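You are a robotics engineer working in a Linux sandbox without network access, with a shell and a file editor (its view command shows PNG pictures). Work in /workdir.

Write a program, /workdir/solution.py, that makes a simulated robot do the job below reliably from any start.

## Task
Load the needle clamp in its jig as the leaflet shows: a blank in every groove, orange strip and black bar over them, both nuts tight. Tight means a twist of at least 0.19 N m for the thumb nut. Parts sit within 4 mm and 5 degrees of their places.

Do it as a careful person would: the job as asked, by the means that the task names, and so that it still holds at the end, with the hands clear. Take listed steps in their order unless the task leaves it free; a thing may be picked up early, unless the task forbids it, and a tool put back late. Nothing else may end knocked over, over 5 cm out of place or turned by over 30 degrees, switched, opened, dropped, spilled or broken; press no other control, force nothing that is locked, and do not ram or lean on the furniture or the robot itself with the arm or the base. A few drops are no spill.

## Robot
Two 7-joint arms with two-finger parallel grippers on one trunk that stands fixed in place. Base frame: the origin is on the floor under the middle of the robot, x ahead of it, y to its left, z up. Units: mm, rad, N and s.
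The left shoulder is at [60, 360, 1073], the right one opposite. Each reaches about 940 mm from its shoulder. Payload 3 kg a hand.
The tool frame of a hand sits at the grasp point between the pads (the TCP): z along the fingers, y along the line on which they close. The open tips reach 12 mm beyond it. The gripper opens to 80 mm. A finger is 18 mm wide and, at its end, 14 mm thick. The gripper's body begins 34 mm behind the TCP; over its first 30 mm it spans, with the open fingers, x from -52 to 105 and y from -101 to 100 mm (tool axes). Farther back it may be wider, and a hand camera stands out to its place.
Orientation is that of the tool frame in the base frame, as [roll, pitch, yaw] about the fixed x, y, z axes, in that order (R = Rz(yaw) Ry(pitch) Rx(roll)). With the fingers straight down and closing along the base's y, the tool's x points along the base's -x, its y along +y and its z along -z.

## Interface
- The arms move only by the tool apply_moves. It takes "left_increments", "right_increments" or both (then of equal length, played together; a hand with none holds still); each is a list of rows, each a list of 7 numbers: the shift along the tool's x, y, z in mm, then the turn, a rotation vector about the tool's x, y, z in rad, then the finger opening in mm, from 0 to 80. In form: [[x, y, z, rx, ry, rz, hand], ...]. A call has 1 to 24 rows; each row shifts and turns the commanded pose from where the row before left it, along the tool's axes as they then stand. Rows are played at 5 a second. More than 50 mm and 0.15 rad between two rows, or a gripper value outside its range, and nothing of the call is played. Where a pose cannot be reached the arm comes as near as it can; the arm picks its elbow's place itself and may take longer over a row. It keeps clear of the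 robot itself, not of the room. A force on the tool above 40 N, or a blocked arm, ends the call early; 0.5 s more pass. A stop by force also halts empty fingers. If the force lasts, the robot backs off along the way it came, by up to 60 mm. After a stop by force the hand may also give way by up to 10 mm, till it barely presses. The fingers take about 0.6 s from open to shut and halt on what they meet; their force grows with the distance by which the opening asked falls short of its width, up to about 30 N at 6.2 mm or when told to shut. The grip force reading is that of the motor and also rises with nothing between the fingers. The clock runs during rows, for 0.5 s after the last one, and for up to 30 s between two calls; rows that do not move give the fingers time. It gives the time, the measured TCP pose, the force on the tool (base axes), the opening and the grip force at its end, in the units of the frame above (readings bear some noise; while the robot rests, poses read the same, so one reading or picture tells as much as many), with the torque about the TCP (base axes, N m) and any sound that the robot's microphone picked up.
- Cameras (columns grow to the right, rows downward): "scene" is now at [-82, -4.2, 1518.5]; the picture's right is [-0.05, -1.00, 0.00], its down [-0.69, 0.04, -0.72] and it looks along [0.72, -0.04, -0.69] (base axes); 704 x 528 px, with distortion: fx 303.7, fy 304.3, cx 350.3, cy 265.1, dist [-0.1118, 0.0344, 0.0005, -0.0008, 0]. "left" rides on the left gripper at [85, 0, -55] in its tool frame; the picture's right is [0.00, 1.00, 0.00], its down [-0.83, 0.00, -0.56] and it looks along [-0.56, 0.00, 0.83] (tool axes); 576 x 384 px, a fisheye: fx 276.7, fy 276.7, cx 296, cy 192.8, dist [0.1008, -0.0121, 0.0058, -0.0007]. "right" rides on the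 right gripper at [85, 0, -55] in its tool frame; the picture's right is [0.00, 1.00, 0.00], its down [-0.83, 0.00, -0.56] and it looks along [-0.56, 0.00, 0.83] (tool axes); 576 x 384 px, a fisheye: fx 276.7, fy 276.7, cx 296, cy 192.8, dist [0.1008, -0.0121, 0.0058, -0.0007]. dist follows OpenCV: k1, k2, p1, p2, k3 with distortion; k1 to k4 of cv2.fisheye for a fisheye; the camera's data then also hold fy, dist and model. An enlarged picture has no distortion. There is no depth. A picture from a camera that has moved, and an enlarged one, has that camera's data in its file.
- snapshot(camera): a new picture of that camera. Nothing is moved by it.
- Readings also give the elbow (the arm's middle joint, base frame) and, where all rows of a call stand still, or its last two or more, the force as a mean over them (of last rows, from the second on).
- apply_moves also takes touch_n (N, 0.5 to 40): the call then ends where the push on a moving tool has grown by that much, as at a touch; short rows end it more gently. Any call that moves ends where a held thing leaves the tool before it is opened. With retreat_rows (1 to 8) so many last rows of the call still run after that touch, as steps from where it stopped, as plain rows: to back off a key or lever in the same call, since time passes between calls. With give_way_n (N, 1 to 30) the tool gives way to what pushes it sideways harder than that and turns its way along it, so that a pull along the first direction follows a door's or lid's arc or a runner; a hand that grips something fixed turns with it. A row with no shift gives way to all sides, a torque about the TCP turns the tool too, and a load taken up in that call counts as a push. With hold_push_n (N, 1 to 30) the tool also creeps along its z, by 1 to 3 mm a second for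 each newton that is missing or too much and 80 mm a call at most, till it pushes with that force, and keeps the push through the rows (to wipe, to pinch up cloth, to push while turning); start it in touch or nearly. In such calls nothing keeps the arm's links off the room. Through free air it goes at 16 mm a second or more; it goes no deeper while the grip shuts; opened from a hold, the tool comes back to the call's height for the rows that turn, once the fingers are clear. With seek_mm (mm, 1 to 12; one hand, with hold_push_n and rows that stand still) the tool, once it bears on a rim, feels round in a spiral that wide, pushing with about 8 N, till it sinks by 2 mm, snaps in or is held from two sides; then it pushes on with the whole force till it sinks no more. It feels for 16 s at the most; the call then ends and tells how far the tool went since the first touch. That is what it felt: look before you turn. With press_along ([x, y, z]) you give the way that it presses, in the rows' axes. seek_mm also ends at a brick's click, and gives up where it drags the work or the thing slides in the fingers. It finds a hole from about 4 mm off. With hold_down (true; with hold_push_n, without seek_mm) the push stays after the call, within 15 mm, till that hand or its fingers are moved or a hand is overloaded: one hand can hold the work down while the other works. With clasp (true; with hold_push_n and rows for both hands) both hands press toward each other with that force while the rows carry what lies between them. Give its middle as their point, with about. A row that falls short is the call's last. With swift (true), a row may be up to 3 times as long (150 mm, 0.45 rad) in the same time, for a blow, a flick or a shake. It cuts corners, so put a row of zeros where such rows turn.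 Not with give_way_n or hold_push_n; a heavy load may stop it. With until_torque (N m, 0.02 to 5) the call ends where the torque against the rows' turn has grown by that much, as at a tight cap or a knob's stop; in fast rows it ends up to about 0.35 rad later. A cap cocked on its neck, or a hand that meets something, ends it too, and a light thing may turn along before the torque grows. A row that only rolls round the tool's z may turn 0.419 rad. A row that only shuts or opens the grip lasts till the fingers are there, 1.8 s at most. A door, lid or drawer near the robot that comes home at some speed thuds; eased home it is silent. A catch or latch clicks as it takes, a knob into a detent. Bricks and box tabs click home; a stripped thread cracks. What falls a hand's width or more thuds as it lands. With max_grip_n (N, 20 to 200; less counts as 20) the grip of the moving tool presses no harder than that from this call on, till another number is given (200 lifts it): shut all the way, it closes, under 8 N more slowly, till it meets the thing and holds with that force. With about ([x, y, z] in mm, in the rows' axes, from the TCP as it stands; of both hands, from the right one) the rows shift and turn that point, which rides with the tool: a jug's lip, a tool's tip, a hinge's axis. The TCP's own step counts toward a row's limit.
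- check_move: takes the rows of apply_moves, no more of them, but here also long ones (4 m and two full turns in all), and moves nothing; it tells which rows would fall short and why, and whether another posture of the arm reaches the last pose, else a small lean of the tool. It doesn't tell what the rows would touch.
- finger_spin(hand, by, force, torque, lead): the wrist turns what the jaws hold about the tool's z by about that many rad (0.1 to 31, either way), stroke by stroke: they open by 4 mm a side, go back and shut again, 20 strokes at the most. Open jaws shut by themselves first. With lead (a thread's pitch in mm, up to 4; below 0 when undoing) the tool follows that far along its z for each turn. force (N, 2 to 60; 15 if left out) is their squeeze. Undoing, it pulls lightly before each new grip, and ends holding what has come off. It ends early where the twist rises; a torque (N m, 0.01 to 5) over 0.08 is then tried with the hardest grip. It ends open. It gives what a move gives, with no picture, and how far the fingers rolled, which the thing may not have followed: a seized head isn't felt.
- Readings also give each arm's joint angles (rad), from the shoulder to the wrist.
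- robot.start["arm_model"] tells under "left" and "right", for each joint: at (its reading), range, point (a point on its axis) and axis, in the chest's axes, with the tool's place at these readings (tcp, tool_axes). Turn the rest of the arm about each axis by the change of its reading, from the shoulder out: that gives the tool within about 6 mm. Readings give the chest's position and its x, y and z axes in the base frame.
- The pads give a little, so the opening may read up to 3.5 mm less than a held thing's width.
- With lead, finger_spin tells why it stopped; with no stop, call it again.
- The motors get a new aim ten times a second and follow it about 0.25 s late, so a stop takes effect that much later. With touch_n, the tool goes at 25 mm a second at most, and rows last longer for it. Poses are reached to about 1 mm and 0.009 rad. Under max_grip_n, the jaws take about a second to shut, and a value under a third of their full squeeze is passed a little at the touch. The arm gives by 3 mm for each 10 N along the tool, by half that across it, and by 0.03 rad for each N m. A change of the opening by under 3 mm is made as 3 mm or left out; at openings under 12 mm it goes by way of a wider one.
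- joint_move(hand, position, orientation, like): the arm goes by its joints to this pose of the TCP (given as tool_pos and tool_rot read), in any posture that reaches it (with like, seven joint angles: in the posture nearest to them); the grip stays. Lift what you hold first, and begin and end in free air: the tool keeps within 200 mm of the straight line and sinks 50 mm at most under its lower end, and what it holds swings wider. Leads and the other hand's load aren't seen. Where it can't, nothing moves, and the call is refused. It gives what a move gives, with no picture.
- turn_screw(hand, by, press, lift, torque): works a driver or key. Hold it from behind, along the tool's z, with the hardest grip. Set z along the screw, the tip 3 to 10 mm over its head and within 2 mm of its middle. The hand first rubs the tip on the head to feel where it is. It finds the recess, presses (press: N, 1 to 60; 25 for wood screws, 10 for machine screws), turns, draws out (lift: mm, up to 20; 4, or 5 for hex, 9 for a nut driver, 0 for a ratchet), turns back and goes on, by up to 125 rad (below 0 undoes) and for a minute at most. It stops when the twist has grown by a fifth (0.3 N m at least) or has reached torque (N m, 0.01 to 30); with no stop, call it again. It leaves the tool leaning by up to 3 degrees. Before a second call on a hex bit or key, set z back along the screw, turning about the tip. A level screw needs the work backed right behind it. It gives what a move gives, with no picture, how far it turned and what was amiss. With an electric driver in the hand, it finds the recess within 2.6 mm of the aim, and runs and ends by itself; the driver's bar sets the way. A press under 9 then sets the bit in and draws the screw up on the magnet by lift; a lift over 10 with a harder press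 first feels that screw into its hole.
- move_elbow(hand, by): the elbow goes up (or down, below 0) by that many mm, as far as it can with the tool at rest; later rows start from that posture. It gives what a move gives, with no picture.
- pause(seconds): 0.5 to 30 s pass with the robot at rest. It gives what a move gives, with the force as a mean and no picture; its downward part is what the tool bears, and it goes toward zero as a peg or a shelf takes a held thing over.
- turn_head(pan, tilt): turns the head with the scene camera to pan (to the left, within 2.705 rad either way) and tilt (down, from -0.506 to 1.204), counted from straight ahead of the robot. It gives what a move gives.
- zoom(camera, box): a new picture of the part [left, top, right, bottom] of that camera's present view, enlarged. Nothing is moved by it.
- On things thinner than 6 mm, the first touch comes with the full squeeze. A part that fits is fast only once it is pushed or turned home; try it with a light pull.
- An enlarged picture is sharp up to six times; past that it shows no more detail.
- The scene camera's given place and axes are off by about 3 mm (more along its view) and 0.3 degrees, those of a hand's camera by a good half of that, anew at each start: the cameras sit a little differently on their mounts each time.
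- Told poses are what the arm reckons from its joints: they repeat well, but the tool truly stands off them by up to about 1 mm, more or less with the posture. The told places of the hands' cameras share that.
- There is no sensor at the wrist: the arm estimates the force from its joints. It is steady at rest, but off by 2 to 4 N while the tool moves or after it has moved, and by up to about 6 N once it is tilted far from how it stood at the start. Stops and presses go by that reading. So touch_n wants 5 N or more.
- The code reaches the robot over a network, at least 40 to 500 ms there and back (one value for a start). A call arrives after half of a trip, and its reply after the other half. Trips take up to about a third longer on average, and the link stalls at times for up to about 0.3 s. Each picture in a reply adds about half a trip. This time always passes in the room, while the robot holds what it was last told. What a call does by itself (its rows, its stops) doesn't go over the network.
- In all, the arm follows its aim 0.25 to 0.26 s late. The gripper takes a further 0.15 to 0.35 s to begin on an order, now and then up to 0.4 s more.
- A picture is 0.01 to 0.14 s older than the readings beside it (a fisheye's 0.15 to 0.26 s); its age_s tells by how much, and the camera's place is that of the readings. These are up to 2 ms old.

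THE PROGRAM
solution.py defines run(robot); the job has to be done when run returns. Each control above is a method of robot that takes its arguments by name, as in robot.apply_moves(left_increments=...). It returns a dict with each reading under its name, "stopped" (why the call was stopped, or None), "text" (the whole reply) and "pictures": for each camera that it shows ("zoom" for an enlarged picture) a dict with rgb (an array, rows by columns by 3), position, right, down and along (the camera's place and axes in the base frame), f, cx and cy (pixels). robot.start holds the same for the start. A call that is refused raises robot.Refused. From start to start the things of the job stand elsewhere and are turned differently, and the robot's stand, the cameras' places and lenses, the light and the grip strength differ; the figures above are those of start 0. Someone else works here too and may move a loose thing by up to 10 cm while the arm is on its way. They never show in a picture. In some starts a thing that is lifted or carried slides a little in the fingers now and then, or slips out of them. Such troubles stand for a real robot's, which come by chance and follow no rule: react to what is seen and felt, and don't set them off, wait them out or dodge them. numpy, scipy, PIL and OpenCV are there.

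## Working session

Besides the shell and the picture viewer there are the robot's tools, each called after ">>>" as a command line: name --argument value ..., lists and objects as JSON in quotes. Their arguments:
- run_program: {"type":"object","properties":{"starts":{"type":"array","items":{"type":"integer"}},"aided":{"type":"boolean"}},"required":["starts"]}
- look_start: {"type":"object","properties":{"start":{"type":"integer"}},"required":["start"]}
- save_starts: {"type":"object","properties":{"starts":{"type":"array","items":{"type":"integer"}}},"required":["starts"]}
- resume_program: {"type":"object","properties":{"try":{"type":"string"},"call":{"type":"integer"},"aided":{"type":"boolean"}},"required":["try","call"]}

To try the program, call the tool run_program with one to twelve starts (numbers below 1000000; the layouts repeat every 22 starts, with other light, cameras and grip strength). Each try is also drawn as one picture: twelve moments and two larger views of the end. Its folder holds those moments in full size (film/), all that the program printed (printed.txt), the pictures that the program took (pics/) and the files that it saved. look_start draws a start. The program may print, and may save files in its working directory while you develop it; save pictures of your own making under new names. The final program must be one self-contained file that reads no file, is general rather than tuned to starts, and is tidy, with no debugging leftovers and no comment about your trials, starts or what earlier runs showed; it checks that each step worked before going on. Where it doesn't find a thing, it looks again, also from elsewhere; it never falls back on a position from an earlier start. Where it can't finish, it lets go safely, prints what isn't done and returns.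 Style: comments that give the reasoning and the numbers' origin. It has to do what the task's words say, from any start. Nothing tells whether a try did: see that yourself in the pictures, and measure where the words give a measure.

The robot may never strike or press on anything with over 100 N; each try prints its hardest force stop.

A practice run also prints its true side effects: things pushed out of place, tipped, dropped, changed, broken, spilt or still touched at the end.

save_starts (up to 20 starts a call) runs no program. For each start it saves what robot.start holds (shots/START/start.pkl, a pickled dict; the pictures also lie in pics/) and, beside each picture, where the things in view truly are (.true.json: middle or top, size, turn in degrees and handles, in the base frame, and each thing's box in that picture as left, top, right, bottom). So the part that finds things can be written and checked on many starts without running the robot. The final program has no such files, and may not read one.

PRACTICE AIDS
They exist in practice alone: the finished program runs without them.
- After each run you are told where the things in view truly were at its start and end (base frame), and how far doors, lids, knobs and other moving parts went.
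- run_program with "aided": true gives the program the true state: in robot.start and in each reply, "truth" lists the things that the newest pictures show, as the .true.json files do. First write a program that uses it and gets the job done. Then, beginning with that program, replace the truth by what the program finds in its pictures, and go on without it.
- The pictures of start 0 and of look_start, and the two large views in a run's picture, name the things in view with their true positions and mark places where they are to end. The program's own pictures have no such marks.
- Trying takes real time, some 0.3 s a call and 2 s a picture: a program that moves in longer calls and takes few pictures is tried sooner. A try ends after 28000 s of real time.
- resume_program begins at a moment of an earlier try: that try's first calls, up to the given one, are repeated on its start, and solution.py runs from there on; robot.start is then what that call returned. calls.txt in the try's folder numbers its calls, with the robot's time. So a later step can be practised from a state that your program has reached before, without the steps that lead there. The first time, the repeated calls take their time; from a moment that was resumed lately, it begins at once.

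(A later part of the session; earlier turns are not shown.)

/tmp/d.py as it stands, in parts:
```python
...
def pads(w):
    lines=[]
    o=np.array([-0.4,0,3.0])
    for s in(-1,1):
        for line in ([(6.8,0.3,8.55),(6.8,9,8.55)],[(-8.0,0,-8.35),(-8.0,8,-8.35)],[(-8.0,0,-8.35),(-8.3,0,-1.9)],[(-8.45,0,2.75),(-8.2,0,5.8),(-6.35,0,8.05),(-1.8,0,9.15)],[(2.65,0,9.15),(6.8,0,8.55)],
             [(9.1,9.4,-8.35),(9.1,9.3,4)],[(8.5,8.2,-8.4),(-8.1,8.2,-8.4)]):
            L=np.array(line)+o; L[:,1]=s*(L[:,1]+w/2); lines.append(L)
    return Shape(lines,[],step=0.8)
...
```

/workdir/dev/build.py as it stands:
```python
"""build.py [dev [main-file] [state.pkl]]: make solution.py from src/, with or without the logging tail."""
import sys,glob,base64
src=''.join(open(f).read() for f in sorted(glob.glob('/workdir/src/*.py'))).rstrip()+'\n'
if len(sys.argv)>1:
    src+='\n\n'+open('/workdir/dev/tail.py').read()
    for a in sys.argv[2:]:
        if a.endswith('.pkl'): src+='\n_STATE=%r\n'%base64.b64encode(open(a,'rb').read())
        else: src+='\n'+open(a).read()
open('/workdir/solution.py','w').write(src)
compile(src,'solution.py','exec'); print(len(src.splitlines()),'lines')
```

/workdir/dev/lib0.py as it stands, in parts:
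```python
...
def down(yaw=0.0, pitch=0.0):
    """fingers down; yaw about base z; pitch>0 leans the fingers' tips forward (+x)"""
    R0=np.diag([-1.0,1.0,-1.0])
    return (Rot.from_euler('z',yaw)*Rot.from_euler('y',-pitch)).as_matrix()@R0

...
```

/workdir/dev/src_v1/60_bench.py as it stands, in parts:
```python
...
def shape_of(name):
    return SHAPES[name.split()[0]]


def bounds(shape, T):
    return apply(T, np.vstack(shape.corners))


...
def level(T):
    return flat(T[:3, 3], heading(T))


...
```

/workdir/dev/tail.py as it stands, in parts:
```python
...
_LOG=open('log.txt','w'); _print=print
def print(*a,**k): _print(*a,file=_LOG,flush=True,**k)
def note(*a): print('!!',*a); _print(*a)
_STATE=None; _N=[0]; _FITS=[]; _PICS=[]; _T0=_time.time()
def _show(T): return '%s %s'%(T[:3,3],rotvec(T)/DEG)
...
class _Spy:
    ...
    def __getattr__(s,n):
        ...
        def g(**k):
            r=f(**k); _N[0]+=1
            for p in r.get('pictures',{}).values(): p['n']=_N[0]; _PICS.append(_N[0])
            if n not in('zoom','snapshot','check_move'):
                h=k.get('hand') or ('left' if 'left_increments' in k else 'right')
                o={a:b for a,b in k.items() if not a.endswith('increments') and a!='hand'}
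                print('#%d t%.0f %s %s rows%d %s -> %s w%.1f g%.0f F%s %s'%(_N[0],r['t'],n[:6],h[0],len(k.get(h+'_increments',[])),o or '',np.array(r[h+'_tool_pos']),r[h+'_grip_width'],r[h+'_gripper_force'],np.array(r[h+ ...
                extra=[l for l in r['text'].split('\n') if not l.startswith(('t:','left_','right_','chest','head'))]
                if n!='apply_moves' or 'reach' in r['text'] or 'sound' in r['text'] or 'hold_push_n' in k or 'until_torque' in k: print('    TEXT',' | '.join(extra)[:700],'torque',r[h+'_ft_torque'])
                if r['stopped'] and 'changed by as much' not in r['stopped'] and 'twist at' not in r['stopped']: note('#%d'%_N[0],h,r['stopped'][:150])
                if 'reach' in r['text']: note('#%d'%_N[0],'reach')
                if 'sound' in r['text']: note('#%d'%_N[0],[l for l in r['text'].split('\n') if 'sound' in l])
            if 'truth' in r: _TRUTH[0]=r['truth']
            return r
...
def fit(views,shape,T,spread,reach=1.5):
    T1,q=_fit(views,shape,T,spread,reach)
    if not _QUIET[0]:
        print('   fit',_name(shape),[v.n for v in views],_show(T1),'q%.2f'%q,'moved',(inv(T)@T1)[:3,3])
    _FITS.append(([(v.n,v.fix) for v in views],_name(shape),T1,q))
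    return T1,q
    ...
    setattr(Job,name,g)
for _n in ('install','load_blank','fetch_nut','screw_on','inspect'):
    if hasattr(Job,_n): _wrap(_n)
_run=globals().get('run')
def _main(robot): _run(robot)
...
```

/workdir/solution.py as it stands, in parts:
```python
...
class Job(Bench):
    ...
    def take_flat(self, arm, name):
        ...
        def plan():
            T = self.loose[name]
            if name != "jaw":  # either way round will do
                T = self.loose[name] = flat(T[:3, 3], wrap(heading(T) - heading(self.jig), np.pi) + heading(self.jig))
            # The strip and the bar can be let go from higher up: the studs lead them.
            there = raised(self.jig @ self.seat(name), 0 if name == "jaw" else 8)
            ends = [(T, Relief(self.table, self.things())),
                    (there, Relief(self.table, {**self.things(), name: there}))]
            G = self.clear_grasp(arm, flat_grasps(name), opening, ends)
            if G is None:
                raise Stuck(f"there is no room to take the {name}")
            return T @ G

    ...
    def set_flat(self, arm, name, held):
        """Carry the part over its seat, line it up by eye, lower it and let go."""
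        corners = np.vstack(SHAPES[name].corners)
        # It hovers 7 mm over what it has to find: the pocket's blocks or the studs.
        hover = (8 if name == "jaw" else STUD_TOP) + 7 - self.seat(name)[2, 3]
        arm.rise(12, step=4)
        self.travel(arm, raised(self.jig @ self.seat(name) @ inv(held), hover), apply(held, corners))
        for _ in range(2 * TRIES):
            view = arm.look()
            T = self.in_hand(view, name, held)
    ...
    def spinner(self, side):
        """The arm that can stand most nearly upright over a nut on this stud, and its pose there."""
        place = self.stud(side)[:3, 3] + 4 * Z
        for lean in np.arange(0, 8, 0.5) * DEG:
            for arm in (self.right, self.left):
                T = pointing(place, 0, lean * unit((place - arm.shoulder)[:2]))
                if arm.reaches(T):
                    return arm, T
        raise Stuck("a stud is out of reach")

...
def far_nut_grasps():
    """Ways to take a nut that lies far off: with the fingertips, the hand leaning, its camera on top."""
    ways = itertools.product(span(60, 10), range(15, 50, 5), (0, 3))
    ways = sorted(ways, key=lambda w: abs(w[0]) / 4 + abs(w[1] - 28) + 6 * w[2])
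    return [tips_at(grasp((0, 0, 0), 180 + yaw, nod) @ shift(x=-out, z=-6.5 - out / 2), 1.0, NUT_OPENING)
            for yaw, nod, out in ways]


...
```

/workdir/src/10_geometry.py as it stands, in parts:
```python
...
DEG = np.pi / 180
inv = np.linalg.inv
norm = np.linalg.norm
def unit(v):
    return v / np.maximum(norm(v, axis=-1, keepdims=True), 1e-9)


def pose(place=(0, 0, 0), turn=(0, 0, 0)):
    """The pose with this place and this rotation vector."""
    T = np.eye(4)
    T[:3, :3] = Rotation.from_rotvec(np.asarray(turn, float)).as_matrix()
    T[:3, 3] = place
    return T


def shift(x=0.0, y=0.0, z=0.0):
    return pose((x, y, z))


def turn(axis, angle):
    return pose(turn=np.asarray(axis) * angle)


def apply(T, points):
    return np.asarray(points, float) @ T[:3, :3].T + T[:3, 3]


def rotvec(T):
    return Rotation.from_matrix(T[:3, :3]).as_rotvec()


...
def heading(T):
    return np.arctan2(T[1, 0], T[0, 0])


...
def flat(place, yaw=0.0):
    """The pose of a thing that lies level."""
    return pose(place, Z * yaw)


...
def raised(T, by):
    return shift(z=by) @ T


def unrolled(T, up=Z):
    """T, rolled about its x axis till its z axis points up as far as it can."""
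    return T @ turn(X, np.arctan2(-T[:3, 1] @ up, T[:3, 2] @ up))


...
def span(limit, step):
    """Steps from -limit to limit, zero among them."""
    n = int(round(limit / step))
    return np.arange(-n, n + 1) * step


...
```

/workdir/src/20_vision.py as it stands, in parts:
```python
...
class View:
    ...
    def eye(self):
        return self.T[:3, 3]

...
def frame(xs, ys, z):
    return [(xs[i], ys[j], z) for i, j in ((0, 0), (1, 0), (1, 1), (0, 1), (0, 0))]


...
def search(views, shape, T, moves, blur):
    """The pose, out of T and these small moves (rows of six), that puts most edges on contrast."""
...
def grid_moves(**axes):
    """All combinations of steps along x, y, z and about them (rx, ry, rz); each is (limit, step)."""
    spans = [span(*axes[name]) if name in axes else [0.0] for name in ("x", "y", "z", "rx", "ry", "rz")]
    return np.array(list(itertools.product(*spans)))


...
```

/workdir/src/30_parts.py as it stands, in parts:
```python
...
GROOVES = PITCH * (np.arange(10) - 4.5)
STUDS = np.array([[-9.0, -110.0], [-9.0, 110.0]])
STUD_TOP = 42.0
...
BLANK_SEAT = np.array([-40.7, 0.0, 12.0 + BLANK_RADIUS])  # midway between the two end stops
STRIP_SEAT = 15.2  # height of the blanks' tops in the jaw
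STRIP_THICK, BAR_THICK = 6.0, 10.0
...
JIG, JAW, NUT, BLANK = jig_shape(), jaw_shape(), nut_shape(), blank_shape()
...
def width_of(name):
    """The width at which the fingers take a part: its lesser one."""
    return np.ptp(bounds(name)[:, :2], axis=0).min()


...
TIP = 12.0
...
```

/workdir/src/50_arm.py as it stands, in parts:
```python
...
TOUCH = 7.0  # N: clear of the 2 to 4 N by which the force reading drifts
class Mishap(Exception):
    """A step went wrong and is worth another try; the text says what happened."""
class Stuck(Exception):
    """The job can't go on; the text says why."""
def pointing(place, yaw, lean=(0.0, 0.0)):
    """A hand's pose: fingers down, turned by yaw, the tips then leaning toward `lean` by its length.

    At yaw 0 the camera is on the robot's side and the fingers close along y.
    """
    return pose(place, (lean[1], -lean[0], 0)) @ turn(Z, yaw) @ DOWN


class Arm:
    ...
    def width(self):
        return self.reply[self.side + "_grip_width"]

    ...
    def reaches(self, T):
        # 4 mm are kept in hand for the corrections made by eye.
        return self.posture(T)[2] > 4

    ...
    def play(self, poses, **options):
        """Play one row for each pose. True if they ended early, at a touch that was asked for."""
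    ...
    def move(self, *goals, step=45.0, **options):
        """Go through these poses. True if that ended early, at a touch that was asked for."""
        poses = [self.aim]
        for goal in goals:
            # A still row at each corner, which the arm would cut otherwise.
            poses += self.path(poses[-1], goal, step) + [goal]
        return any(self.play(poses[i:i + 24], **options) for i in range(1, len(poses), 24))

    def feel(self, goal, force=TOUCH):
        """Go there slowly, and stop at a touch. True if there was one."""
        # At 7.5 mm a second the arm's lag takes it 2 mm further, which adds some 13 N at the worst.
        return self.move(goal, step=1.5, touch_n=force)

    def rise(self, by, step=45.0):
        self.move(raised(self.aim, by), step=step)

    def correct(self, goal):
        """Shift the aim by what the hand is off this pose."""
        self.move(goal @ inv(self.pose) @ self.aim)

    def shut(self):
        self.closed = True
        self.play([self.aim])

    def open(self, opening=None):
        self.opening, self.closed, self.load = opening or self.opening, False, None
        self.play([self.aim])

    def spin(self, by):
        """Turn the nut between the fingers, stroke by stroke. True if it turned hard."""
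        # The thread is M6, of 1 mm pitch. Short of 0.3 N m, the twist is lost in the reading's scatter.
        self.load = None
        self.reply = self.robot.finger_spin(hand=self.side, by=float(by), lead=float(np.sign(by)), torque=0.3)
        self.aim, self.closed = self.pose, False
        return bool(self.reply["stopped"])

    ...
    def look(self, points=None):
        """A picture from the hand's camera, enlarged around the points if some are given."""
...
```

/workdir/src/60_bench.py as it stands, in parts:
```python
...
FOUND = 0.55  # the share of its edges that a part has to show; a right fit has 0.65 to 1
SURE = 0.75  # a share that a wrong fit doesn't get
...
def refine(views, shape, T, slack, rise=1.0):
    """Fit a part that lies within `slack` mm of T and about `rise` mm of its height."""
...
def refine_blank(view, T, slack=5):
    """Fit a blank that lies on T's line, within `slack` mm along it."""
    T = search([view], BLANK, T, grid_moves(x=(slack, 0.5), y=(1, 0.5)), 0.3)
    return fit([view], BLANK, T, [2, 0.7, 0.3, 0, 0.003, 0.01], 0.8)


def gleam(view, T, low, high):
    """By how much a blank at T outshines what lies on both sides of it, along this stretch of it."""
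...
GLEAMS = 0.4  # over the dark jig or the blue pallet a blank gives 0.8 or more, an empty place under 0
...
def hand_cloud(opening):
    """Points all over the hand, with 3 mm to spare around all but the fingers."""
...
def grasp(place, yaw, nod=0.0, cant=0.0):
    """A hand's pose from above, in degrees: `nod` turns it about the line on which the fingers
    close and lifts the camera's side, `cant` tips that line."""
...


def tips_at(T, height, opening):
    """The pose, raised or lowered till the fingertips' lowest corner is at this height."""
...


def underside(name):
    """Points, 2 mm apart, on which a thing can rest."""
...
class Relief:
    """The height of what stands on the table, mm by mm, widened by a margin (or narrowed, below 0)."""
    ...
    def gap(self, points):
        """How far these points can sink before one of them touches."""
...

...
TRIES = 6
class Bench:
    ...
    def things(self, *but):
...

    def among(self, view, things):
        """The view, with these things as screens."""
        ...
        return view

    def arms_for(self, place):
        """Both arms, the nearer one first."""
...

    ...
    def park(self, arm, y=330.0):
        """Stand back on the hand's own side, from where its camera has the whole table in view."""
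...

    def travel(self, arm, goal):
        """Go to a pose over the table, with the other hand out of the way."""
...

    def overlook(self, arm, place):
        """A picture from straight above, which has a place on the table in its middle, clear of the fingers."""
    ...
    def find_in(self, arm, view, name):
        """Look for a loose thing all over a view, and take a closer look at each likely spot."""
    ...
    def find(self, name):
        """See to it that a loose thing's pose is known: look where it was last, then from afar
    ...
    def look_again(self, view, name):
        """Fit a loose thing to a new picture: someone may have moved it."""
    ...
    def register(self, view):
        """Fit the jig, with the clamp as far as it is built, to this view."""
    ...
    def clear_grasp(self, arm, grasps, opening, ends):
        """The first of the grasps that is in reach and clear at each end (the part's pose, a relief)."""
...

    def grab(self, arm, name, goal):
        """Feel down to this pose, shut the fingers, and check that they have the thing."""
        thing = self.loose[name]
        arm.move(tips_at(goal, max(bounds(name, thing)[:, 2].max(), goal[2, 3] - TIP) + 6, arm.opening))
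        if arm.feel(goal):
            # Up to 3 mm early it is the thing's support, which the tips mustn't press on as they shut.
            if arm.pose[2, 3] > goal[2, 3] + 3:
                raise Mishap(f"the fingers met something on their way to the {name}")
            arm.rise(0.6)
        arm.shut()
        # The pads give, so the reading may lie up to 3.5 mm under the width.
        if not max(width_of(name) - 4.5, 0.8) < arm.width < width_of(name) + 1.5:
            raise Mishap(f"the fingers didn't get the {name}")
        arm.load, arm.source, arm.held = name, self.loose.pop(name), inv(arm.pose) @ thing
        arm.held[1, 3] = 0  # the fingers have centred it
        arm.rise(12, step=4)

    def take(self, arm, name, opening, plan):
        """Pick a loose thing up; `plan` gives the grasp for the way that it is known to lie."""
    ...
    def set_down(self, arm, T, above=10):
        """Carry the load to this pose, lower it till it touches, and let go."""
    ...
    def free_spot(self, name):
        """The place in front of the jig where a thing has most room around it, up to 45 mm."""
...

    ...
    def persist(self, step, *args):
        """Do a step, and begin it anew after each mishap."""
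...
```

```bash
cd /workdir && python - <<'EOF'
p='src/60_bench.py'; s=open(p).read()
s=s.replace("        arm.move(tips_at(goal, max(bounds(name, thing)[:, 2].max(), goal[2, 3] - TIP) + 6, arm.opening))\n","        arm.move(raised(goal, 24))  # the tips are still over the tallest teeth\n")
open(p,'w').write(s)
EOF
cat > src/70_job.py <<'EOF'
# ---------------------------------------------------------------------------
# Grasps, in the frame of the part, each list with the best first.
# ---------------------------------------------------------------------------

NUT_OPENING = 38
BLANK_OPENING, BLANK_RELEASE = 10, 7


def flat_opening(name):
    return round(width_of(name) + 11)


@functools.lru_cache(None)
def flat_grasps(name):
    """Ways to hold the jaw, the strip or the bar across its width.

    Near the middle its weight doesn't twist it. The nod lifts the camera, so that a stud or
    a hole comes into view, and, like the cant, brings the wrist nearer to the shoulder.
    """
    middle, heights = (0, [2.0]) if name == "jaw" else (15, [-1.0, 1.0] if name == "strip" else [0.5, 1.2, 3.0])
    ways = itertools.product((-1, 1), span(60, 15), (10, 20, 27), (0, 2, 4, 7, 10, 14), heights)
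    ways = sorted(ways, key=lambda w: 5 * w[0] + abs(w[1] - middle) / 6 + abs(w[2] - 27) / 6 + w[3] + w[4])
    return [tips_at(grasp((0, -side * along, 0), 90 * side, nod, -side * cant), height, width_of(name))
            for side, along, nod, cant, height in ways]


@functools.lru_cache(None)
def blank_grasps():
    """Ways to take a blank. A finger is too thick to fit between two of them, so the hand cants
    toward the side that is free. The tips reach as far below its middle as there is room for."""
    ways = itertools.product((-4, 0, 3, -8, -20, -32, 20), (14, 17, 20, 5), (27, 25, 23, 12, 0, -12, -25),
                             (4.5, 3.5, 2.0, 1.0))
    ways = sorted(ways, key=lambda w: abs(w[0] + 4) / 4 + abs(w[1] - 14) / 2 - 3 * w[3]
                  + (abs(w[2] - 27) if w[3] > 3 else abs(w[2])) / 2)
    return [turn(X, -cant * DEG) @ tips_at(grasp((along, 0, 0), 0, -nod), -depth, 0) for along, nod, cant, depth in ways]


@functools.lru_cache(None)
def far_nut_grasps():
    """Ways to take a nut that lies far off: with the fingertips, the hand leaning, its camera on top."""
    ways = itertools.product(span(90, 10), range(5, 50, 5), (0, 3))
    ways = sorted(ways, key=lambda w: abs(w[0]) / 4 + abs(w[1] - 28) + 6 * w[2])
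    return [tips_at(grasp((0, 0, 0), 180 + yaw, nod) @ shift(x=-out, z=-6.5 - out / 2), 2.0, NUT_OPENING)
            for yaw, nod, out in ways]


# The tips end level with the wheel's underside, so that they stay off the bar when the nut is down.
NUT_GRASP = tips_at(grasp((0, 0, 0), 0), 3.5, NUT_OPENING)


# ---------------------------------------------------------------------------
# The job.
# ---------------------------------------------------------------------------

NUTS = ("nut 0", "nut 1")
TIGHT = 0.19 + 0.03  # N m: what the task asks for, and what the wrist's own friction adds to the reading


def in_groove(k):
    return f"blank in groove {k}"


class Job(Bench):
    def __init__(self, robot):
        super().__init__(robot)
        self.tight = set()

    def seat(self, name):
        """Where a part belongs, in the jig's frame. The jaw has some play, and the rest go by it."""
        jaw = self.seated.get("jaw", np.eye(4))
        if name == "jaw":
            return np.eye(4)
        if name in NUTS:
            return jaw @ shift(*STUDS[NUTS.index(name)], STRIP_SEAT + STRIP_THICK + BAR_THICK)
        return jaw @ shift(x=STUDS[0, 0], z=STRIP_SEAT + (name == "bar") * STRIP_THICK)

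    def put_aside(self, name, grasps, opening):
        """Move a thing to the free table in front of the jig."""
        there = self.free_spot(name)

        def clear(arm):
            ends = [(self.loose[name], Relief(self.table, self.things())),
                    (there, Relief(self.table, {**self.things(), name: there}))]
            return self.clear_grasp(arm, grasps, opening, ends)

        def plan():
            G = clear(arm)
            if G is None:
                raise Mishap(f"there is no room to take the {name}")
            return G

        arm = next((arm for arm in self.arms_for(self.loose[name][:3, 3]) if clear(arm) is not None), self.right)
        self.take(arm, name, opening, plan)
        self.set_down(arm, there)
        self.look_again(arm.look(bounds(name, there)), name)

    # -- The jaw, the strip and the bar -------------------------------------

    def note_seated(self, name):
        """Count a part as seated if it is known to lie in its place."""
        T = inv(self.jig) @ self.loose[name]
        if name != "jaw" and abs(heading(T)) > np.pi / 2:  # either way round will do
            T = T @ turn(Z, np.pi)
            self.loose[name] = self.jig @ T
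        # The pocket has 2.6 mm of play. A part that has missed it, or a stud, lies 8 mm too high or more.
        if (np.abs(bounds(name, T) - bounds(name, self.seat(name))) < (3, 3, 5)).all():
            self.seated[name] = flat((*T[:2, 3], self.seat(name)[2, 3]), heading(T))
            del self.loose[name]
        return name in self.seated

    def flat_grasp(self, name, grasps, taken_at=None):
        """The first of the grasps with which the right hand can bring the part to its seat, or None."""
        # The strip and the bar can be let go from higher up: the studs lead them.
        there = raised(self.jig @ self.seat(name), 0 if name == "jaw" else 8)
        ends = [(there, Relief(self.table, {**self.things(), name: there}))]
        if taken_at is not None:
            ends.append((taken_at, Relief(self.table, self.things())))
        return self.clear_grasp(self.right, grasps, flat_opening(name), ends)

    def see_held(self, arm):
        """Find the held part and the jig in one picture, so that the camera's own errors drop out.

        Gives the part's pose. It can slide and turn between the pads.
        """
        view, shape, spread = arm.look(), shape_of(arm.load), [1, 3, 2, 0.04, 0.03, 0.01]
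        T, share = fit([view], shape, view.hand @ arm.held, spread, 2.0)
        if share < SURE:
            slid = search([view], shape, view.hand @ arm.held, grid_moves(y=(12, 1), z=(8, 1), rx=(0.2, 0.0125)), 0.7)
            T, share = max((T, share), fit([view], shape, slid, spread, 2.0), key=lambda found: found[1])
        if share < FOUND:
            raise Mishap(f"the {arm.load} has shifted in the fingers")
        arm.held = inv(view.hand) @ T
        self.register(self.among(view, {arm.load: T}))
        return T

    def set_flat(self, arm):
        """Carry the part over its seat, line it up by eye, lower it and let go."""
        name, misses = arm.load, 0
        # It hovers 7 mm over what it has to find: the pocket's blocks or the studs.
        hover = (8 if name == "jaw" else STUD_TOP) + 7 - self.seat(name)[2, 3]
        self.travel(arm, raised(self.jig @ self.seat(name) @ inv(arm.held), hover))
        for _ in range(2 * TRIES):
            T = self.see_held(arm)
            # A tilt about its length is the hand's cant, which is needed to reach.
            seat = self.jig @ self.seat(name)
            seat = seat @ turn(Y, rotvec(inv(seat) @ T)[1])
            goal = seat @ inv(T) @ arm.pose
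            off = np.abs(bounds(name, raised(seat, hover)) - bounds(name, T)).max(0)
            if misses == 2 or off[2] > 20 or not arm.reaches(raised(goal, -4) @ shift(z=-4)):
                break
            arm.correct(raised(goal, hover))
            if (off > (1.0, 1.0, 3.0)).any():
                continue
            if name != "jaw":  # the far finger has to stay over the jaw's teeth, which are 20 mm high
                goal = max(goal, tips_at(goal, self.jig[2, 3] + 21, arm.width), key=lambda G: G[2, 3])
            # The lead-ins rub with a few N, so it takes a little more to count as a touch.
            arm.feel(raised(arm.aim, goal[2, 3] - arm.pose[2, 3] - (2 if name == "jaw" else 0)), TOUCH + 2)
            if arm.pose[2, 3] < goal[2, 3] + 3:
                self.missing[name] = self.jig @ self.seat(name)
                arm.open()
                arm.rise(70)
                return
            misses += 1
            arm.rise(goal[2, 3] + hover - arm.pose[2, 3])
        raise Mishap(f"the {name} won't go into its place as it is held")

    def install(self, name):
        """Bring the jaw, the strip or the bar from where it lies to its place, and look that it is there."""
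        def plan():
            G = self.flat_grasp(name, flat_grasps(name), self.loose[name])
            if G is None:
                raise Mishap(f"there is no room to take the {name}")
            return G

        self.find(name)
        if self.note_seated(name):
            return
        if self.flat_grasp(name, flat_grasps(name), self.loose[name]) is None:
            self.put_aside(name, flat_grasps(name), flat_opening(name))
        self.take(self.right, name, flat_opening(name), plan)
        self.set_flat(self.right)
        view, seat = self.right.look(), self.jig @ self.seat(name)
        self.register(self.among(view, {name: seat}))
        T, share = fit([self.among(view, self.things("jig", "jaw"))], shape_of(name), self.jig @ self.seat(name),
                       [1, 1, 2, 0.02, 0.02, 0.01], 2.0)
        self.loose[name] = T
        if share < FOUND or not self.note_seated(name):
            del self.loose[name]
            raise Mishap(f"the {name} doesn't lie in its place")
        del self.missing[name]

    # -- The blanks ---------------------------------------------------------

    def groove(self, k):
        return self.jig @ self.seated["jaw"] @ pose(BLANK_SEAT + Y * GROOVES[k])

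    def empty_grooves(self):
        return [k for k in range(len(GROOVES)) if in_groove(k) not in self.seated]

    def gleams_in(self, view, k):
        # The stretch between the comb and the jaw has the dark plate behind it.
        return gleam(view, self.groove(k), -42, 5) > GLEAMS

    def inspect_grooves(self, arm):
        """Look which grooves have a blank. From two sides, one that lies too high shows out of line."""
        filled = np.ones(len(GROOVES), bool)
        for side in (arm.sign, -arm.sign):
            view = self.overlook(arm, apply(self.jig, (-37, 90 * side, 0)))
            self.register(view)
            filled &= [self.gleams_in(view, k) for k in range(len(GROOVES))]
        for k in range(len(GROOVES)):
            self.seated.pop(in_groove(k), None)
            if filled[k]:
                self.seated[in_groove(k)] = inv(self.jig) @ self.groove(k)

    def release_pose(self, arm, k, held, relief):
        """Where the hand lets a blank go over groove k: as low as the neighbours allow. None if nowhere."""
        ways = []
        for cant in (27, 24, 21, 18, 12, 6, 0):
            goal = self.groove(k) @ turn(X, -cant * DEG) @ inv(unrolled(held, -Z))
            drop = max(0.8, 0.5 - relief.gap(apply(goal, hand_cloud(BLANK_RELEASE))))
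            # The teeth are 8 mm high, and lead it from about there.
            if drop < 12 and arm.reaches(goal) and arm.reaches(raised(goal, 40)):
                ways.append((drop + cant / 20, raised(goal, drop)))
        return min(ways, key=lambda way: way[0])[1] if ways else None

    def blank_grasp(self, arm, name, k):
        """The hand's pose for taking this blank to groove k, or None."""
        T, relief = self.things()[name], Relief(self.table, self.things(name))
        for G in blank_grasps():
            if self.clear_grasp(arm, [G], BLANK_OPENING, [(T, relief)]) is not None \
                    and self.release_pose(arm, k, inv(G), relief) is not None:
                return T @ G
        return None

    def take_blank(self, arm, name, k):
        """Pick a blank up: one of the pallet's stock, or one that lies loose."""
        def plan(name):
            goal = self.blank_grasp(arm, name, k)
            if goal is None:
                raise Mishap("there is no room to take the next blank")
            return goal

        arm.opening, arm.closed = BLANK_OPENING, False
        self.travel(arm, raised(plan(name), 35))
        view = arm.look()
        if name in self.stock:
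            self.look_again(view, "pallet")
            self.loose["blank"] = self.loose["pallet"] @ self.stock.pop(name)
        was = self.missing["blank"] = self.loose.pop("blank")
        T, share = refine_blank(view, was)
        if share < FOUND:
            raise Mishap("the next blank is not where it should be")
        self.loose["blank"] = unrolled(T)
        self.grab(arm, "blank", plan("blank"))

    def set_blank(self, arm, k):
        """Carry the blank to groove k, let it go there, and look that it lies in it."""
        def plan():
            goal = self.release_pose(arm, k, arm.held, Relief(self.table, self.things()))
            if goal is None:
                raise Mishap("the blank can't be put into its groove as it is held")
            return goal

        # From this height its near end shows against the dark plate, and tells if it has slid.
        self.travel(arm, raised(plan(), 25))
        view = arm.look()
        self.register(self.among(view, {"blank": view.hand @ arm.held}))
        T, share = refine_blank(view, view.hand @ arm.held, 10)
        if share > FOUND:
            arm.held = arm.held @ shift(x=(inv(view.hand @ arm.held) @ T)[0, 3])
        goal = plan()
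        arm.correct(raised(goal, 12))
        if arm.feel(goal @ inv(arm.pose) @ arm.aim) and arm.pose[2, 3] > goal[2, 3] + 4:
            raise Mishap("the blank met something on its way into the groove")
        self.missing["blank"] = self.groove(k)
        arm.open(BLANK_RELEASE)
        arm.rise(40)
        view = arm.look()
        self.register(view)
        if not self.gleams_in(view, k):
            raise Mishap("the blank doesn't lie in its groove")
        self.seated[in_groove(k)] = inv(self.jig) @ self.groove(k)
        del self.missing["blank"]

    def load_blank(self):
        """Fill the first empty groove. Both rows are worked from one end, so the hand has a free side to cant to."""
        if "blank" in self.missing and "blank" not in self.loose:
            # One that has gone astray may lie in the way of the others, or in a groove after all.
            self.inspect_grooves(self.left)
            if len(self.empty_grooves()) > len(self.stock):
                place = self.missing["blank"][:3, 3]
                self.find_in(self.left, self.overlook(self.left, place), "blank")
            self.missing.pop("blank", None)
        if not self.empty_grooves():
            return
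        name = "blank" if "blank" in self.loose or not self.stock else list(self.stock)[-1]
        self.find("pallet" if name in self.stock else name)
        k = self.empty_grooves()[0]
        arm = self.left if self.blank_grasp(self.left, name, k) is not None else self.right
        self.take_blank(arm, name, k)
        self.set_blank(arm, k)

    def cover_blanks(self):
        """See to it that each groove has its blank, and only then lay the strip over them."""
        self.find("strip")
        if self.note_seated("strip"):
            return
        if Relief(self.table, {"jig": self.jig}).gap(apply(level(self.loose["strip"]), underside("strip"))) \
                < self.loose["strip"][2, 3] - self.table - 1:
            self.put_aside("strip", flat_grasps("strip"), flat_opening("strip"))  # it lies on the jig
        for _ in self.empty_grooves():
            self.persist(self.load_blank)
        self.inspect_grooves(self.left)
        if self.empty_grooves():
            raise Mishap("a groove is without its blank")
        self.install("strip")

    # -- The nuts -----------------------------------------------------------

    def spinner(self, name):
        """The arm that can stand most nearly upright over this nut's stud, and its pose there."""
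        place = apply(self.jig @ self.seat(name), NUT_GRASP[:3, 3])
        for lean in np.arange(0, 8, 0.5) * DEG:
            for arm in self.arms_for(place):
                T = pointing(place, 0, lean * unit((place - arm.shoulder)[:2]))
                if arm.reaches(T):
                    return arm, T
        raise Stuck("a stud is out of reach")

    def nut_grasp(self, arm, name, grasps, things):
        T = self.loose[name] = self.loose[name] @ turn(Z, -heading(self.loose[name]))  # it is round
        return self.clear_grasp(arm, grasps, NUT_OPENING, [(T, Relief(self.table, things))])

    def fetch_nut(self, name):
        """Bring a nut to where it can be taken from straight above, if it isn't there."""
        self.find(name)
        if self.nut_grasp(self.spinner(name)[0], name, [NUT_GRASP], self.things()) is None:
            self.put_aside(name, far_nut_grasps(), NUT_OPENING)

    def fetch_nut_early(self, name):
        """Fetch a nut now if the clamp will stand in the hand's way to it later."""
        self.find(name)
        later = {**self.things(), **{part: self.jig @ self.seat(part) for part in ("jaw", "strip", "bar")}}
        now, then = (self.nut_grasp(self.right, name, far_nut_grasps(), things) for things in (self.things(), later))
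        if now is not None and then is None:
            self.fetch_nut(name)

    def see_nut(self, arm, name, near):
        """Find a nut and its stud in one picture. Gives the nut's place in the frame of its seat."""
        view = arm.look()
        T, share = refine([view], NUT, near, 3, rise=2.0)
        if share < FOUND:
            raise Mishap(f"{name} doesn't show as it should")
        self.register(self.among(view, {"nut": T}))
        return (inv(self.jig @ self.seat(name)) @ T)[:3, 3]

    def start_nut(self, name):
        """Take a nut, line it up with its stud by eye, and set it over the stud's tip."""
        def plan():
            if self.nut_grasp(arm, name, [NUT_GRASP], self.things()) is None:
                raise Mishap(f"there is no room to take {name}")
            return NUT_GRASP

        self.fetch_nut(name)
        arm, upright = self.spinner(name)
        self.take(arm, name, NUT_OPENING, plan)
        stud = STUD_TOP - self.seat(name)[2, 3]  # how far it stands out of the bar
        self.travel(arm, raised(upright, stud + 17))
        for _ in range(2 * TRIES):
            place = self.see_nut(arm, name, arm.pose @ arm.held)
            off = -self.jig[:3, :3] @ (place * (1, 1, 0))
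            # Friction makes the arm overshoot small steps, so it gets a little less than the whole.
            arm.move(shift(*0.8 * off[:2]) @ arm.aim)
            if norm(off) < 1.0:
                start = arm.pose[2, 3]
                arm.feel(raised(arm.aim, stud - place[2] - 9))
                # The boss is bored out, so the nut sinks some 5 mm over the stud before its thread meets it.
                if place[2] + arm.pose[2, 3] - start < stud - 3:
                    return
                arm.rise(start - arm.pose[2, 3])
        raise Mishap(f"{name} won't go over its stud")

    def wring(self, arm):
        """Turn the nut on with the hardest grip, till the pads slip. Gives the twist that it took."""
        # The wrist's friction shows in the reading, so it is first turned the same way, empty.
        arm.move(arm.aim @ turn(Z, -0.6), arm.aim @ turn(Z, -0.5))
        idle = arm.twist(6)
        arm.shut()
        twists = []
        # A nut that is down is tight 20 degrees later, and the pads' hold on its knurl peaks every 30.
        for _ in range(14):
            arm.play([arm.aim @ turn(Z, 4.3 * DEG)])
            twists.append(idle - arm.twist(3) if arm.aim[2, 2] > 0 else arm.twist(3) - idle)
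        arm.open()
        return np.convolve(twists, [0.5, 0.5], "valid").max()

    def screw_on(self, name):
        """Start a nut, run it down, and tighten it."""
        arm, upright = self.spinner(name)
        if name not in self.seated:
            self.start_nut(name)
            height = STUD_TOP - self.seat(name)[2, 3] - 5
            self.seated[name] = self.seat(name)
            arm.spin(2 * 2 * np.pi)
        for _ in range(TRIES):
            arm.opening, arm.closed = NUT_OPENING, False
            arm.move(raised(upright, 25))
            place = self.see_nut(arm, name, raised(self.jig @ self.seat(name), 2))
            arm.feel(raised(self.spinner(name)[1], max(place[2], 0)))
            if place[2] < 1.5:
                twist = self.wring(arm)
                print(f"{name}: twist {twist:.2f}")
                if twist > TIGHT:
                    self.tight.add(name)
                    arm.rise(40)
                    return
            arm.spin(2 * np.pi * np.clip(place[2] + 0.5, 1, 2.5))
        raise Stuck(f"{name} doesn't get tight")

    def work(self):
        self.persist(self.survey)
        for name in NUTS:
            self.persist(self.fetch_nut_early, name)
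        self.persist(self.install, "jaw")
        self.persist(self.cover_blanks)
        self.persist(self.install, "bar")
        for step in (self.fetch_nut, self.screw_on):
            for name in NUTS:
                self.persist(step, name)

    def stand_back(self):
        for arm in (self.left, self.right):
            self.park(arm)


def run(robot):
    job = Job(robot)
    try:
        job.work()
    except Stuck as stuck:
        print(f"Stopped: {stuck}.")
    job.persist(job.stand_back)
EOF
python - <<'EOF'
p='/workdir/dev/tail.py'; s=open(p).read()
s=s.replace("def print(*a,**k): _print(*a,file=_LOG,flush=True,**k)\ndef note(*a): print('!!',*a); _print(*a)",
"def log(*a,**k): _print(*a,file=_LOG,flush=True,**k)\ndef print(*a): log('!!',*a); _print('#%d'%_N[0],*a)\nnote=print")
import re
body=s[s.index('_STATE=None'):]
body=re.sub(r'(?<![_\w])print\(','log(',body)
body=body.replace("note('#%d'%_N[0],","note(")
s=s[:s.index('_STATE=None')]+body
s=s.replace("if n not in('zoom','snapshot','check_move'):","if n not in('zoom','snapshot','check_move','pause'):")
s=s.replace("if n!='apply_moves' or 'reach'","if n not in('apply_moves','pause') or 'reach'")
s=s.replace("for _n in ('install','load_blank','fetch_nut','screw_on','inspect'):","for _n in ('install','load_blank','fetch_nut','screw_on','cover_blanks','inspect'):")
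s=s.replace("_run=globals()","""def _tap(owner,name,fmt):
    f=getattr(owner,name) if owner else globals()[name]
    def g(*a,**k):
        r=f(*a,**k); log('   '+name,fmt(r,*a)); return r
    setattr(owner,name,g) if owner else globals().__setitem__(name,g)
_tap(Job,'see_nut',lambda r,*a:r)
_tap(Job,'see_held',lambda r,s,arm:_show(arm.held))
_tap(Bench,'find_in',lambda r,s,arm,v,name:(name,v.n,r,_show(s.loose[name]) if r else ''))
_tap(Job,'gleams_in',lambda r,s,v,k:'%d %.2f'%(k,gleam(v,s.groove(k),-42,5)))
_tap(Arm,'twist',lambda r,*a:'%.3f'%r)
_run=globals()""")
open(p,'w').write(s)
EOF
python dev/build.py dev
```

```text
1689 lines
```

>>> run_program --starts '[2,3,8,9,22,25]'

```text
start 2: the program ran to its end; ended at 1110 s after 423 calls; force stops 0; side effects: none; picture: runs/020_start2/film.png
truly, at the start (base frame, mm): grooved clamp jaw middle [613.0, -396.0, 761.0], turned -79.0 degrees; needle blank middle [799.0, 318.0, 762.0], turned -88.0 degrees; needle blank middle [800.0, 300.0, 762.0], turned -88.0 degrees; needle blank middle [802.0, 282.0, 762.0], turned -88.0 degrees; needle blank middle [801.0, 264.0, 762.0], turned -88.0 degrees; needle blank middle [802.0, 246.0, 762.0], turned -88.0 degrees; needle blank middle [804.0, 228.0, 762.0], turned -88.0 degrees; needle blank middle [803.0, 210.0, 762.0], turned -88.0 degrees; needle blank middle [805.0, 192.0, 762.0], turned -88.0 degrees; needle blank middle [806.0, 174.0, 762.0], turned -88.0 degrees; needle blank middle [805.0, 156.0, 762.0], turned -88.0 degrees; pressure strip middle [734.0, -316.0, 763.0], turned -94.0 degrees; clamp bar middle [794.0, -320.0, 765.0], turned -94.0 degrees; thumb nut middle [904.0, -159.0, 746.0], turned -104.0 degrees; thumb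 nut middle [902.0, -345.0, 746.0], turned -92.0 degrees; strip rest middle [764.0, -318.0, 750.0], turned -94.0 degrees
truly, at the end (base frame, mm): grooved clamp jaw middle [816.0, -50.0, 771.0], turned -90.0 degrees; needle blank middle [776.0, -131.0, 764.0], turned -90.0 degrees; needle blank middle [775.0, -113.0, 764.0], turned -90.0 degrees; needle blank middle [777.0, -95.0, 764.0], turned -90.0 degrees; needle blank middle [776.0, -77.0, 764.0], turned -90.0 degrees; needle blank middle [775.0, -59.0, 764.0], turned -90.0 degrees; needle blank middle [776.0, -41.0, 764.0], turned -90.0 degrees; needle blank middle [776.0, -23.0, 764.0], turned -90.0 degrees; needle blank middle [775.0, -5.0, 764.0], turned -90.0 degrees; needle blank middle [776.0, 13.0, 764.0], turned -90.0 degrees; needle blank middle [775.0, 31.0, 764.0], turned -90.0 degrees; pressure strip middle [807.0, -49.0, 768.0], turned -90.0 degrees; clamp bar middle [807.0, -49.0, 776.0], turned -90.0 degrees; thumb nut middle [807.0, -160.0, 787.0], turned -136.0 degrees; thumb nut middle [807.0, 60.0, 787.0], turned -126.0 degrees; strip rest middle [764.0, -318.0, 750.0], turned -94.0 degrees
#40 Mishap: there is no room to take the strip.
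#119 Mishap: the pallet is not where it was.
#129 Mishap: the pallet is not where it was.
#136 Mishap: the pallet is not where it was.
#345 nut 0: twist 0.34
#421 nut 1: twist 0.39

start 3: the program ran to its end; ended at 484 s after 229 calls; force stops 0; side effects: none; picture: runs/020_start3/film.png
truly, at the start (base frame, mm): grooved clamp jaw middle [599.0, -357.0, 761.0], turned -82.0 degrees; needle blank middle [632.0, 301.0, 762.0], turned -58.0 degrees; needle blank middle [643.0, 286.0, 762.0], turned -58.0 degrees; needle blank middle [653.0, 271.0, 762.0], turned -58.0 degrees; needle blank middle [661.0, 255.0, 762.0], turned -58.0 degrees; needle blank middle [672.0, 240.0, 762.0], turned -58.0 degrees; needle blank middle [682.0, 226.0, 762.0], turned -58.0 degrees; needle blank middle [690.0, 209.0, 762.0], turned -58.0 degrees; needle blank middle [700.0, 195.0, 762.0], turned -58.0 degrees; needle blank middle [711.0, 180.0, 762.0], turned -58.0 degrees; needle blank middle [719.0, 164.0, 762.0], turned -58.0 degrees; pressure strip middle [723.0, -358.0, 763.0], turned -92.0 degrees; clamp bar middle [783.0, -360.0, 765.0], turned -92.0 degrees; thumb nut middle [845.0, -298.0, 746.0], turned -90.0 degrees; thumb nut middle [892.0, -275.0, 746.0], turned -82.0 degrees; blank pallet middle [676.0, 233.0, 752.0], turned -58.0 degrees
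truly, at the end (base frame, mm): grooved clamp jaw middle [816.0, -50.0, 771.0], turned -90.0 degrees; needle blank middle [775.0, -131.0, 764.0], turned -90.0 degrees; needle blank middle [778.0, -113.0, 764.0], turned -90.0 degrees; needle blank middle [777.0, -95.0, 764.0], turned -90.0 degrees; needle blank middle [776.0, -77.0, 764.0], turned -90.0 degrees; needle blank middle [777.0, -59.0, 764.0], turned -90.0 degrees; needle blank middle [777.0, -41.0, 764.0], turned -90.0 degrees; needle blank middle [776.0, -23.0, 764.0], turned -90.0 degrees; needle blank middle [777.0, -5.0, 764.0], turned -90.0 degrees; needle blank middle [776.0, 13.0, 764.0], turned 90.0 degrees; needle blank middle [776.0, 32.0, 764.0], turned -90.0 degrees; pressure strip middle [723.0, -358.0, 763.0], turned -92.0 degrees; clamp bar middle [783.0, -360.0, 765.0], turned -92.0 degrees; thumb nut middle [845.0, -298.0, 746.0], turned -90.0 degrees; thumb nut middle [892.0, -275.0, 746.0], turned -82.0 degrees; blank pallet middle [677.0, 232.0, 752.0], turned -58.0 degrees
#179 Mishap: the strip is not where it was.
#195 Mishap: the strip is not where it was.
#211 Mishap: the strip is not where it was.
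#221 reach
#221 Mishap: the left hand didn't get where it was sent (it fell short).
#224 reach
#224 Mishap: the left hand didn't get where it was sent (it fell short).
#227 reach
#227 Mishap: the left hand didn't get where it was sent (it fell short).
#227 Stopped: the left hand didn't get where it was sent (it fell short).

start 8: the program ran to its end; ended at 506 s after 244 calls; force stops 0; side effects: none; picture: runs/020_start8/film.png
truly, at the start (base frame, mm): grooved clamp jaw middle [635.0, -288.0, 761.0], turned -76.0 degrees; needle blank middle [678.0, 317.0, 762.0], turned -94.0 degrees; needle blank middle [677.0, 299.0, 762.0], turned -94.0 degrees; needle blank middle [677.0, 281.0, 762.0], turned -94.0 degrees; needle blank middle [674.0, 263.0, 762.0], turned -94.0 degrees; needle blank middle [674.0, 245.0, 762.0], turned -94.0 degrees; needle blank middle [674.0, 227.0, 762.0], turned -94.0 degrees; needle blank middle [671.0, 209.0, 762.0], turned -94.0 degrees; needle blank middle [670.0, 191.0, 762.0], turned -94.0 degrees; needle blank middle [670.0, 173.0, 762.0], turned -94.0 degrees; needle blank middle [667.0, 155.0, 762.0], turned -94.0 degrees; pressure strip middle [739.0, -352.0, 763.0], turned -89.0 degrees; clamp bar middle [799.0, -351.0, 765.0], turned -89.0 degrees; thumb nut middle [865.0, -262.0, 746.0], turned -75.0 degrees; thumb nut middle [880.0, -356.0, 746.0], turned -97.0 degrees; blank pallet middle [673.0, 236.0, 752.0], turned -94.0 degrees
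truly, at the end (base frame, mm): grooved clamp jaw middle [816.0, -51.0, 771.0], turned -90.0 degrees; needle blank middle [777.0, -131.0, 764.0], turned -91.0 degrees; needle blank middle [777.0, -114.0, 764.0], turned -90.0 degrees; needle blank middle [778.0, -95.0, 764.0], turned -90.0 degrees; needle blank middle [777.0, -78.0, 764.0], turned -90.0 degrees; needle blank middle [776.0, -59.0, 764.0], turned -91.0 degrees; needle blank middle [776.0, -42.0, 764.0], turned -90.0 degrees; needle blank middle [776.0, -24.0, 764.0], turned 90.0 degrees; needle blank middle [776.0, -6.0, 764.0], turned 90.0 degrees; needle blank middle [775.0, 12.0, 764.0], turned -90.0 degrees; needle blank middle [776.0, 31.0, 764.0], turned -90.0 degrees; pressure strip middle [739.0, -352.0, 763.0], turned -89.0 degrees; clamp bar middle [799.0, -351.0, 765.0], turned -89.0 degrees; thumb nut middle [865.0, -262.0, 746.0], turned -75.0 degrees; thumb nut middle [880.0, -356.0, 746.0], turned -97.0 degrees; blank pallet middle [673.0, 236.0, 752.0], turned -94.0 degrees
#181 Mishap: the strip is not where it was.
#197 Mishap: the strip is not where it was.
#213 Mishap: the strip is not where it was.
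#229 Mishap: the strip is not where it was.
#239 reach
#239 Mishap: the left hand didn't get where it was sent (it fell short).
#242 reach
#242 Mishap: the left hand didn't get where it was sent (it fell short).
#242 Stopped: the left hand didn't get where it was sent (it fell short).

start 9: the program ran to its end; ended at 554 s after 241 calls; force stops 0; side effects: none; picture: runs/020_start9/film.png
truly, at the start (base frame, mm): grooved clamp jaw middle [648.0, -401.0, 761.0], turned -91.0 degrees; needle blank middle [702.0, 313.0, 762.0], turned -98.0 degrees; needle blank middle [701.0, 295.0, 762.0], turned -98.0 degrees; needle blank middle [699.0, 277.0, 762.0], turned -98.0 degrees; needle blank middle [695.0, 259.0, 762.0], turned -98.0 degrees; needle blank middle [694.0, 241.0, 762.0], turned -98.0 degrees; needle blank middle [692.0, 223.0, 762.0], turned -98.0 degrees; needle blank middle [688.0, 206.0, 762.0], turned -98.0 degrees; needle blank middle [687.0, 188.0, 762.0], turned -98.0 degrees; needle blank middle [685.0, 170.0, 762.0], turned -98.0 degrees; needle blank middle [681.0, 152.0, 762.0], turned -98.0 degrees; pressure strip middle [744.0, -357.0, 763.0], turned -91.0 degrees; clamp bar middle [804.0, -358.0, 765.0], turned -91.0 degrees; thumb nut middle [884.0, -275.0, 746.0], turned -62.0 degrees; thumb nut middle [943.0, -336.0, 746.0], turned -98.0 degrees; blank pallet middle [693.0, 232.0, 752.0], turned -98.0 degrees
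truly, at the end (base frame, mm): grooved clamp jaw middle [816.0, -50.0, 771.0], turned -90.0 degrees; needle blank middle [778.0, -131.0, 764.0], turned -90.0 degrees; needle blank middle [777.0, -113.0, 764.0], turned -90.0 degrees; needle blank middle [777.0, -95.0, 764.0], turned -90.0 degrees; needle blank middle [776.0, -77.0, 764.0], turned -90.0 degrees; needle blank middle [776.0, -59.0, 764.0], turned -90.0 degrees; needle blank middle [777.0, -41.0, 764.0], turned 90.0 degrees; needle blank middle [776.0, -23.0, 764.0], turned -90.0 degrees; needle blank middle [778.0, -5.0, 764.0], turned -90.0 degrees; needle blank middle [776.0, 13.0, 764.0], turned 90.0 degrees; needle blank middle [777.0, 31.0, 764.0], turned -90.0 degrees; pressure strip middle [808.0, -47.0, 795.0], turned -90.0 degrees; clamp bar middle [804.0, -358.0, 765.0], turned -91.0 degrees; thumb nut middle [884.0, -275.0, 746.0], turned -62.0 degrees; thumb nut middle [943.0, -336.0, 746.0], turned -98.0 degrees; blank pallet middle [692.0, 232.0, 752.0], turned -98.0 degrees
#43 Mishap: the pallet is not where it was.
#128 Mishap: the pallet is not where it was.
#203 right stopped in row 12 (right hand): the held thing left the tool; the commanded pose is now the measured one
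#203 Mishap: the strip slipped out of the right hand.
#211 Mishap: the strip is not where it was.
#218 Mishap: the strip is not where it was.
#225 Mishap: the strip is not where it was.
#232 Mishap: the strip is not where it was.
#239 Mishap: the strip is not where it was.
#239 Stopped: the strip is not where it was.

start 22: the program ran to its end; ended at 1090 s after 418 calls; force stops 0; side effects: none; picture: runs/020_start22/film.png
truly, at the start (base frame, mm): grooved clamp jaw middle [639.0, -316.0, 761.0], turned -78.0 degrees; needle blank middle [709.0, 307.0, 762.0], turned -90.0 degrees; needle blank middle [710.0, 289.0, 762.0], turned -90.0 degrees; needle blank middle [711.0, 271.0, 762.0], turned -90.0 degrees; needle blank middle [708.0, 253.0, 762.0], turned -90.0 degrees; needle blank middle [709.0, 235.0, 762.0], turned -90.0 degrees; needle blank middle [710.0, 217.0, 762.0], turned -90.0 degrees; needle blank middle [708.0, 199.0, 762.0], turned -90.0 degrees; needle blank middle [709.0, 181.0, 762.0], turned -90.0 degrees; needle blank middle [710.0, 163.0, 762.0], turned -90.0 degrees; needle blank middle [708.0, 145.0, 762.0], turned -90.0 degrees; pressure strip middle [748.0, -381.0, 763.0], turned -95.0 degrees; clamp bar middle [807.0, -386.0, 765.0], turned -95.0 degrees; thumb nut middle [877.0, -288.0, 746.0], turned -110.0 degrees; thumb nut middle [899.0, -339.0, 746.0], turned -83.0 degrees; blank pallet middle [709.0, 226.0, 752.0], turned -90.0 degrees
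truly, at the end (base frame, mm): grooved clamp jaw middle [816.0, -50.0, 771.0], turned -90.0 degrees; needle blank middle [776.0, -131.0, 764.0], turned -90.0 degrees; needle blank middle [777.0, -113.0, 764.0], turned -90.0 degrees; needle blank middle [776.0, -94.0, 764.0], turned -90.0 degrees; needle blank middle [775.0, -77.0, 764.0], turned -90.0 degrees; needle blank middle [775.0, -59.0, 764.0], turned -90.0 degrees; needle blank middle [776.0, -41.0, 764.0], turned 90.0 degrees; needle blank middle [776.0, -23.0, 764.0], turned -90.0 degrees; needle blank middle [777.0, -5.0, 764.0], turned -90.0 degrees; needle blank middle [777.0, 13.0, 764.0], turned 90.0 degrees; needle blank middle [776.0, 32.0, 764.0], turned -90.0 degrees; pressure strip middle [807.0, -50.0, 768.0], turned -90.0 degrees; clamp bar middle [807.0, -50.0, 776.0], turned -90.0 degrees; thumb nut middle [807.0, 60.0, 787.0], turned -140.0 degrees; thumb nut middle [807.0, -160.0, 787.0], turned -112.0 degrees; blank pallet middle [709.0, 226.0, 752.0], turned -90.0 degrees
#181 Mishap: the strip is not where it was.
#197 Mishap: the strip is not where it was.
#338 nut 0: twist 0.33
#416 nut 1: twist 0.33

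start 25: the program ran to its end; ended at 469 s after 236 calls; force stops 0; side effects: none; picture: runs/020_start25/film.png
truly, at the start (base frame, mm): grooved clamp jaw middle [599.0, -357.0, 761.0], turned -82.0 degrees; needle blank middle [632.0, 301.0, 762.0], turned -58.0 degrees; needle blank middle [643.0, 286.0, 762.0], turned -58.0 degrees; needle blank middle [653.0, 271.0, 762.0], turned -58.0 degrees; needle blank middle [661.0, 255.0, 762.0], turned -58.0 degrees; needle blank middle [672.0, 240.0, 762.0], turned -58.0 degrees; needle blank middle [682.0, 226.0, 762.0], turned -58.0 degrees; needle blank middle [690.0, 209.0, 762.0], turned -58.0 degrees; needle blank middle [700.0, 195.0, 762.0], turned -58.0 degrees; needle blank middle [711.0, 180.0, 762.0], turned -58.0 degrees; needle blank middle [719.0, 164.0, 762.0], turned -58.0 degrees; pressure strip middle [723.0, -358.0, 763.0], turned -92.0 degrees; clamp bar middle [783.0, -360.0, 765.0], turned -92.0 degrees; thumb nut middle [845.0, -298.0, 746.0], turned -90.0 degrees; thumb nut middle [892.0, -275.0, 746.0], turned -82.0 degrees; blank pallet middle [676.0, 233.0, 752.0], turned -58.0 degrees
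truly, at the end (base frame, mm): grooved clamp jaw middle [816.0, -50.0, 771.0], turned -90.0 degrees; needle blank middle [777.0, -132.0, 764.0], turned -90.0 degrees; needle blank middle [777.0, -113.0, 764.0], turned -90.0 degrees; needle blank middle [777.0, -95.0, 764.0], turned 90.0 degrees; needle blank middle [776.0, -78.0, 764.0], turned -90.0 degrees; needle blank middle [776.0, -59.0, 764.0], turned -90.0 degrees; needle blank middle [776.0, -41.0, 764.0], turned -90.0 degrees; needle blank middle [775.0, -23.0, 764.0], turned 90.0 degrees; needle blank middle [777.0, -5.0, 764.0], turned -90.0 degrees; needle blank middle [777.0, 13.0, 764.0], turned 90.0 degrees; needle blank middle [776.0, 31.0, 764.0], turned -90.0 degrees; pressure strip middle [723.0, -358.0, 763.0], turned -92.0 degrees; clamp bar middle [783.0, -360.0, 765.0], turned -92.0 degrees; thumb nut middle [845.0, -298.0, 746.0], turned -90.0 degrees; thumb nut middle [892.0, -275.0, 746.0], turned -82.0 degrees; blank pallet middle [676.0, 232.0, 752.0], turned -58.0 degrees
#106 Mishap: the pallet is not where it was.
#186 Mishap: the strip is not where it was.
#202 Mishap: the strip is not where it was.
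#218 Mishap: the strip is not where it was.
#228 reach
#228 Mishap: the left hand didn't get where it was sent (it fell short).
#231 reach
#231 Mishap: the left hand didn't get where it was sent (it fell short).
#234 reach
#234 Mishap: the left hand didn't get where it was sent (it fell short).
#234 Stopped: the left hand didn't get where it was sent (it fell short).
```

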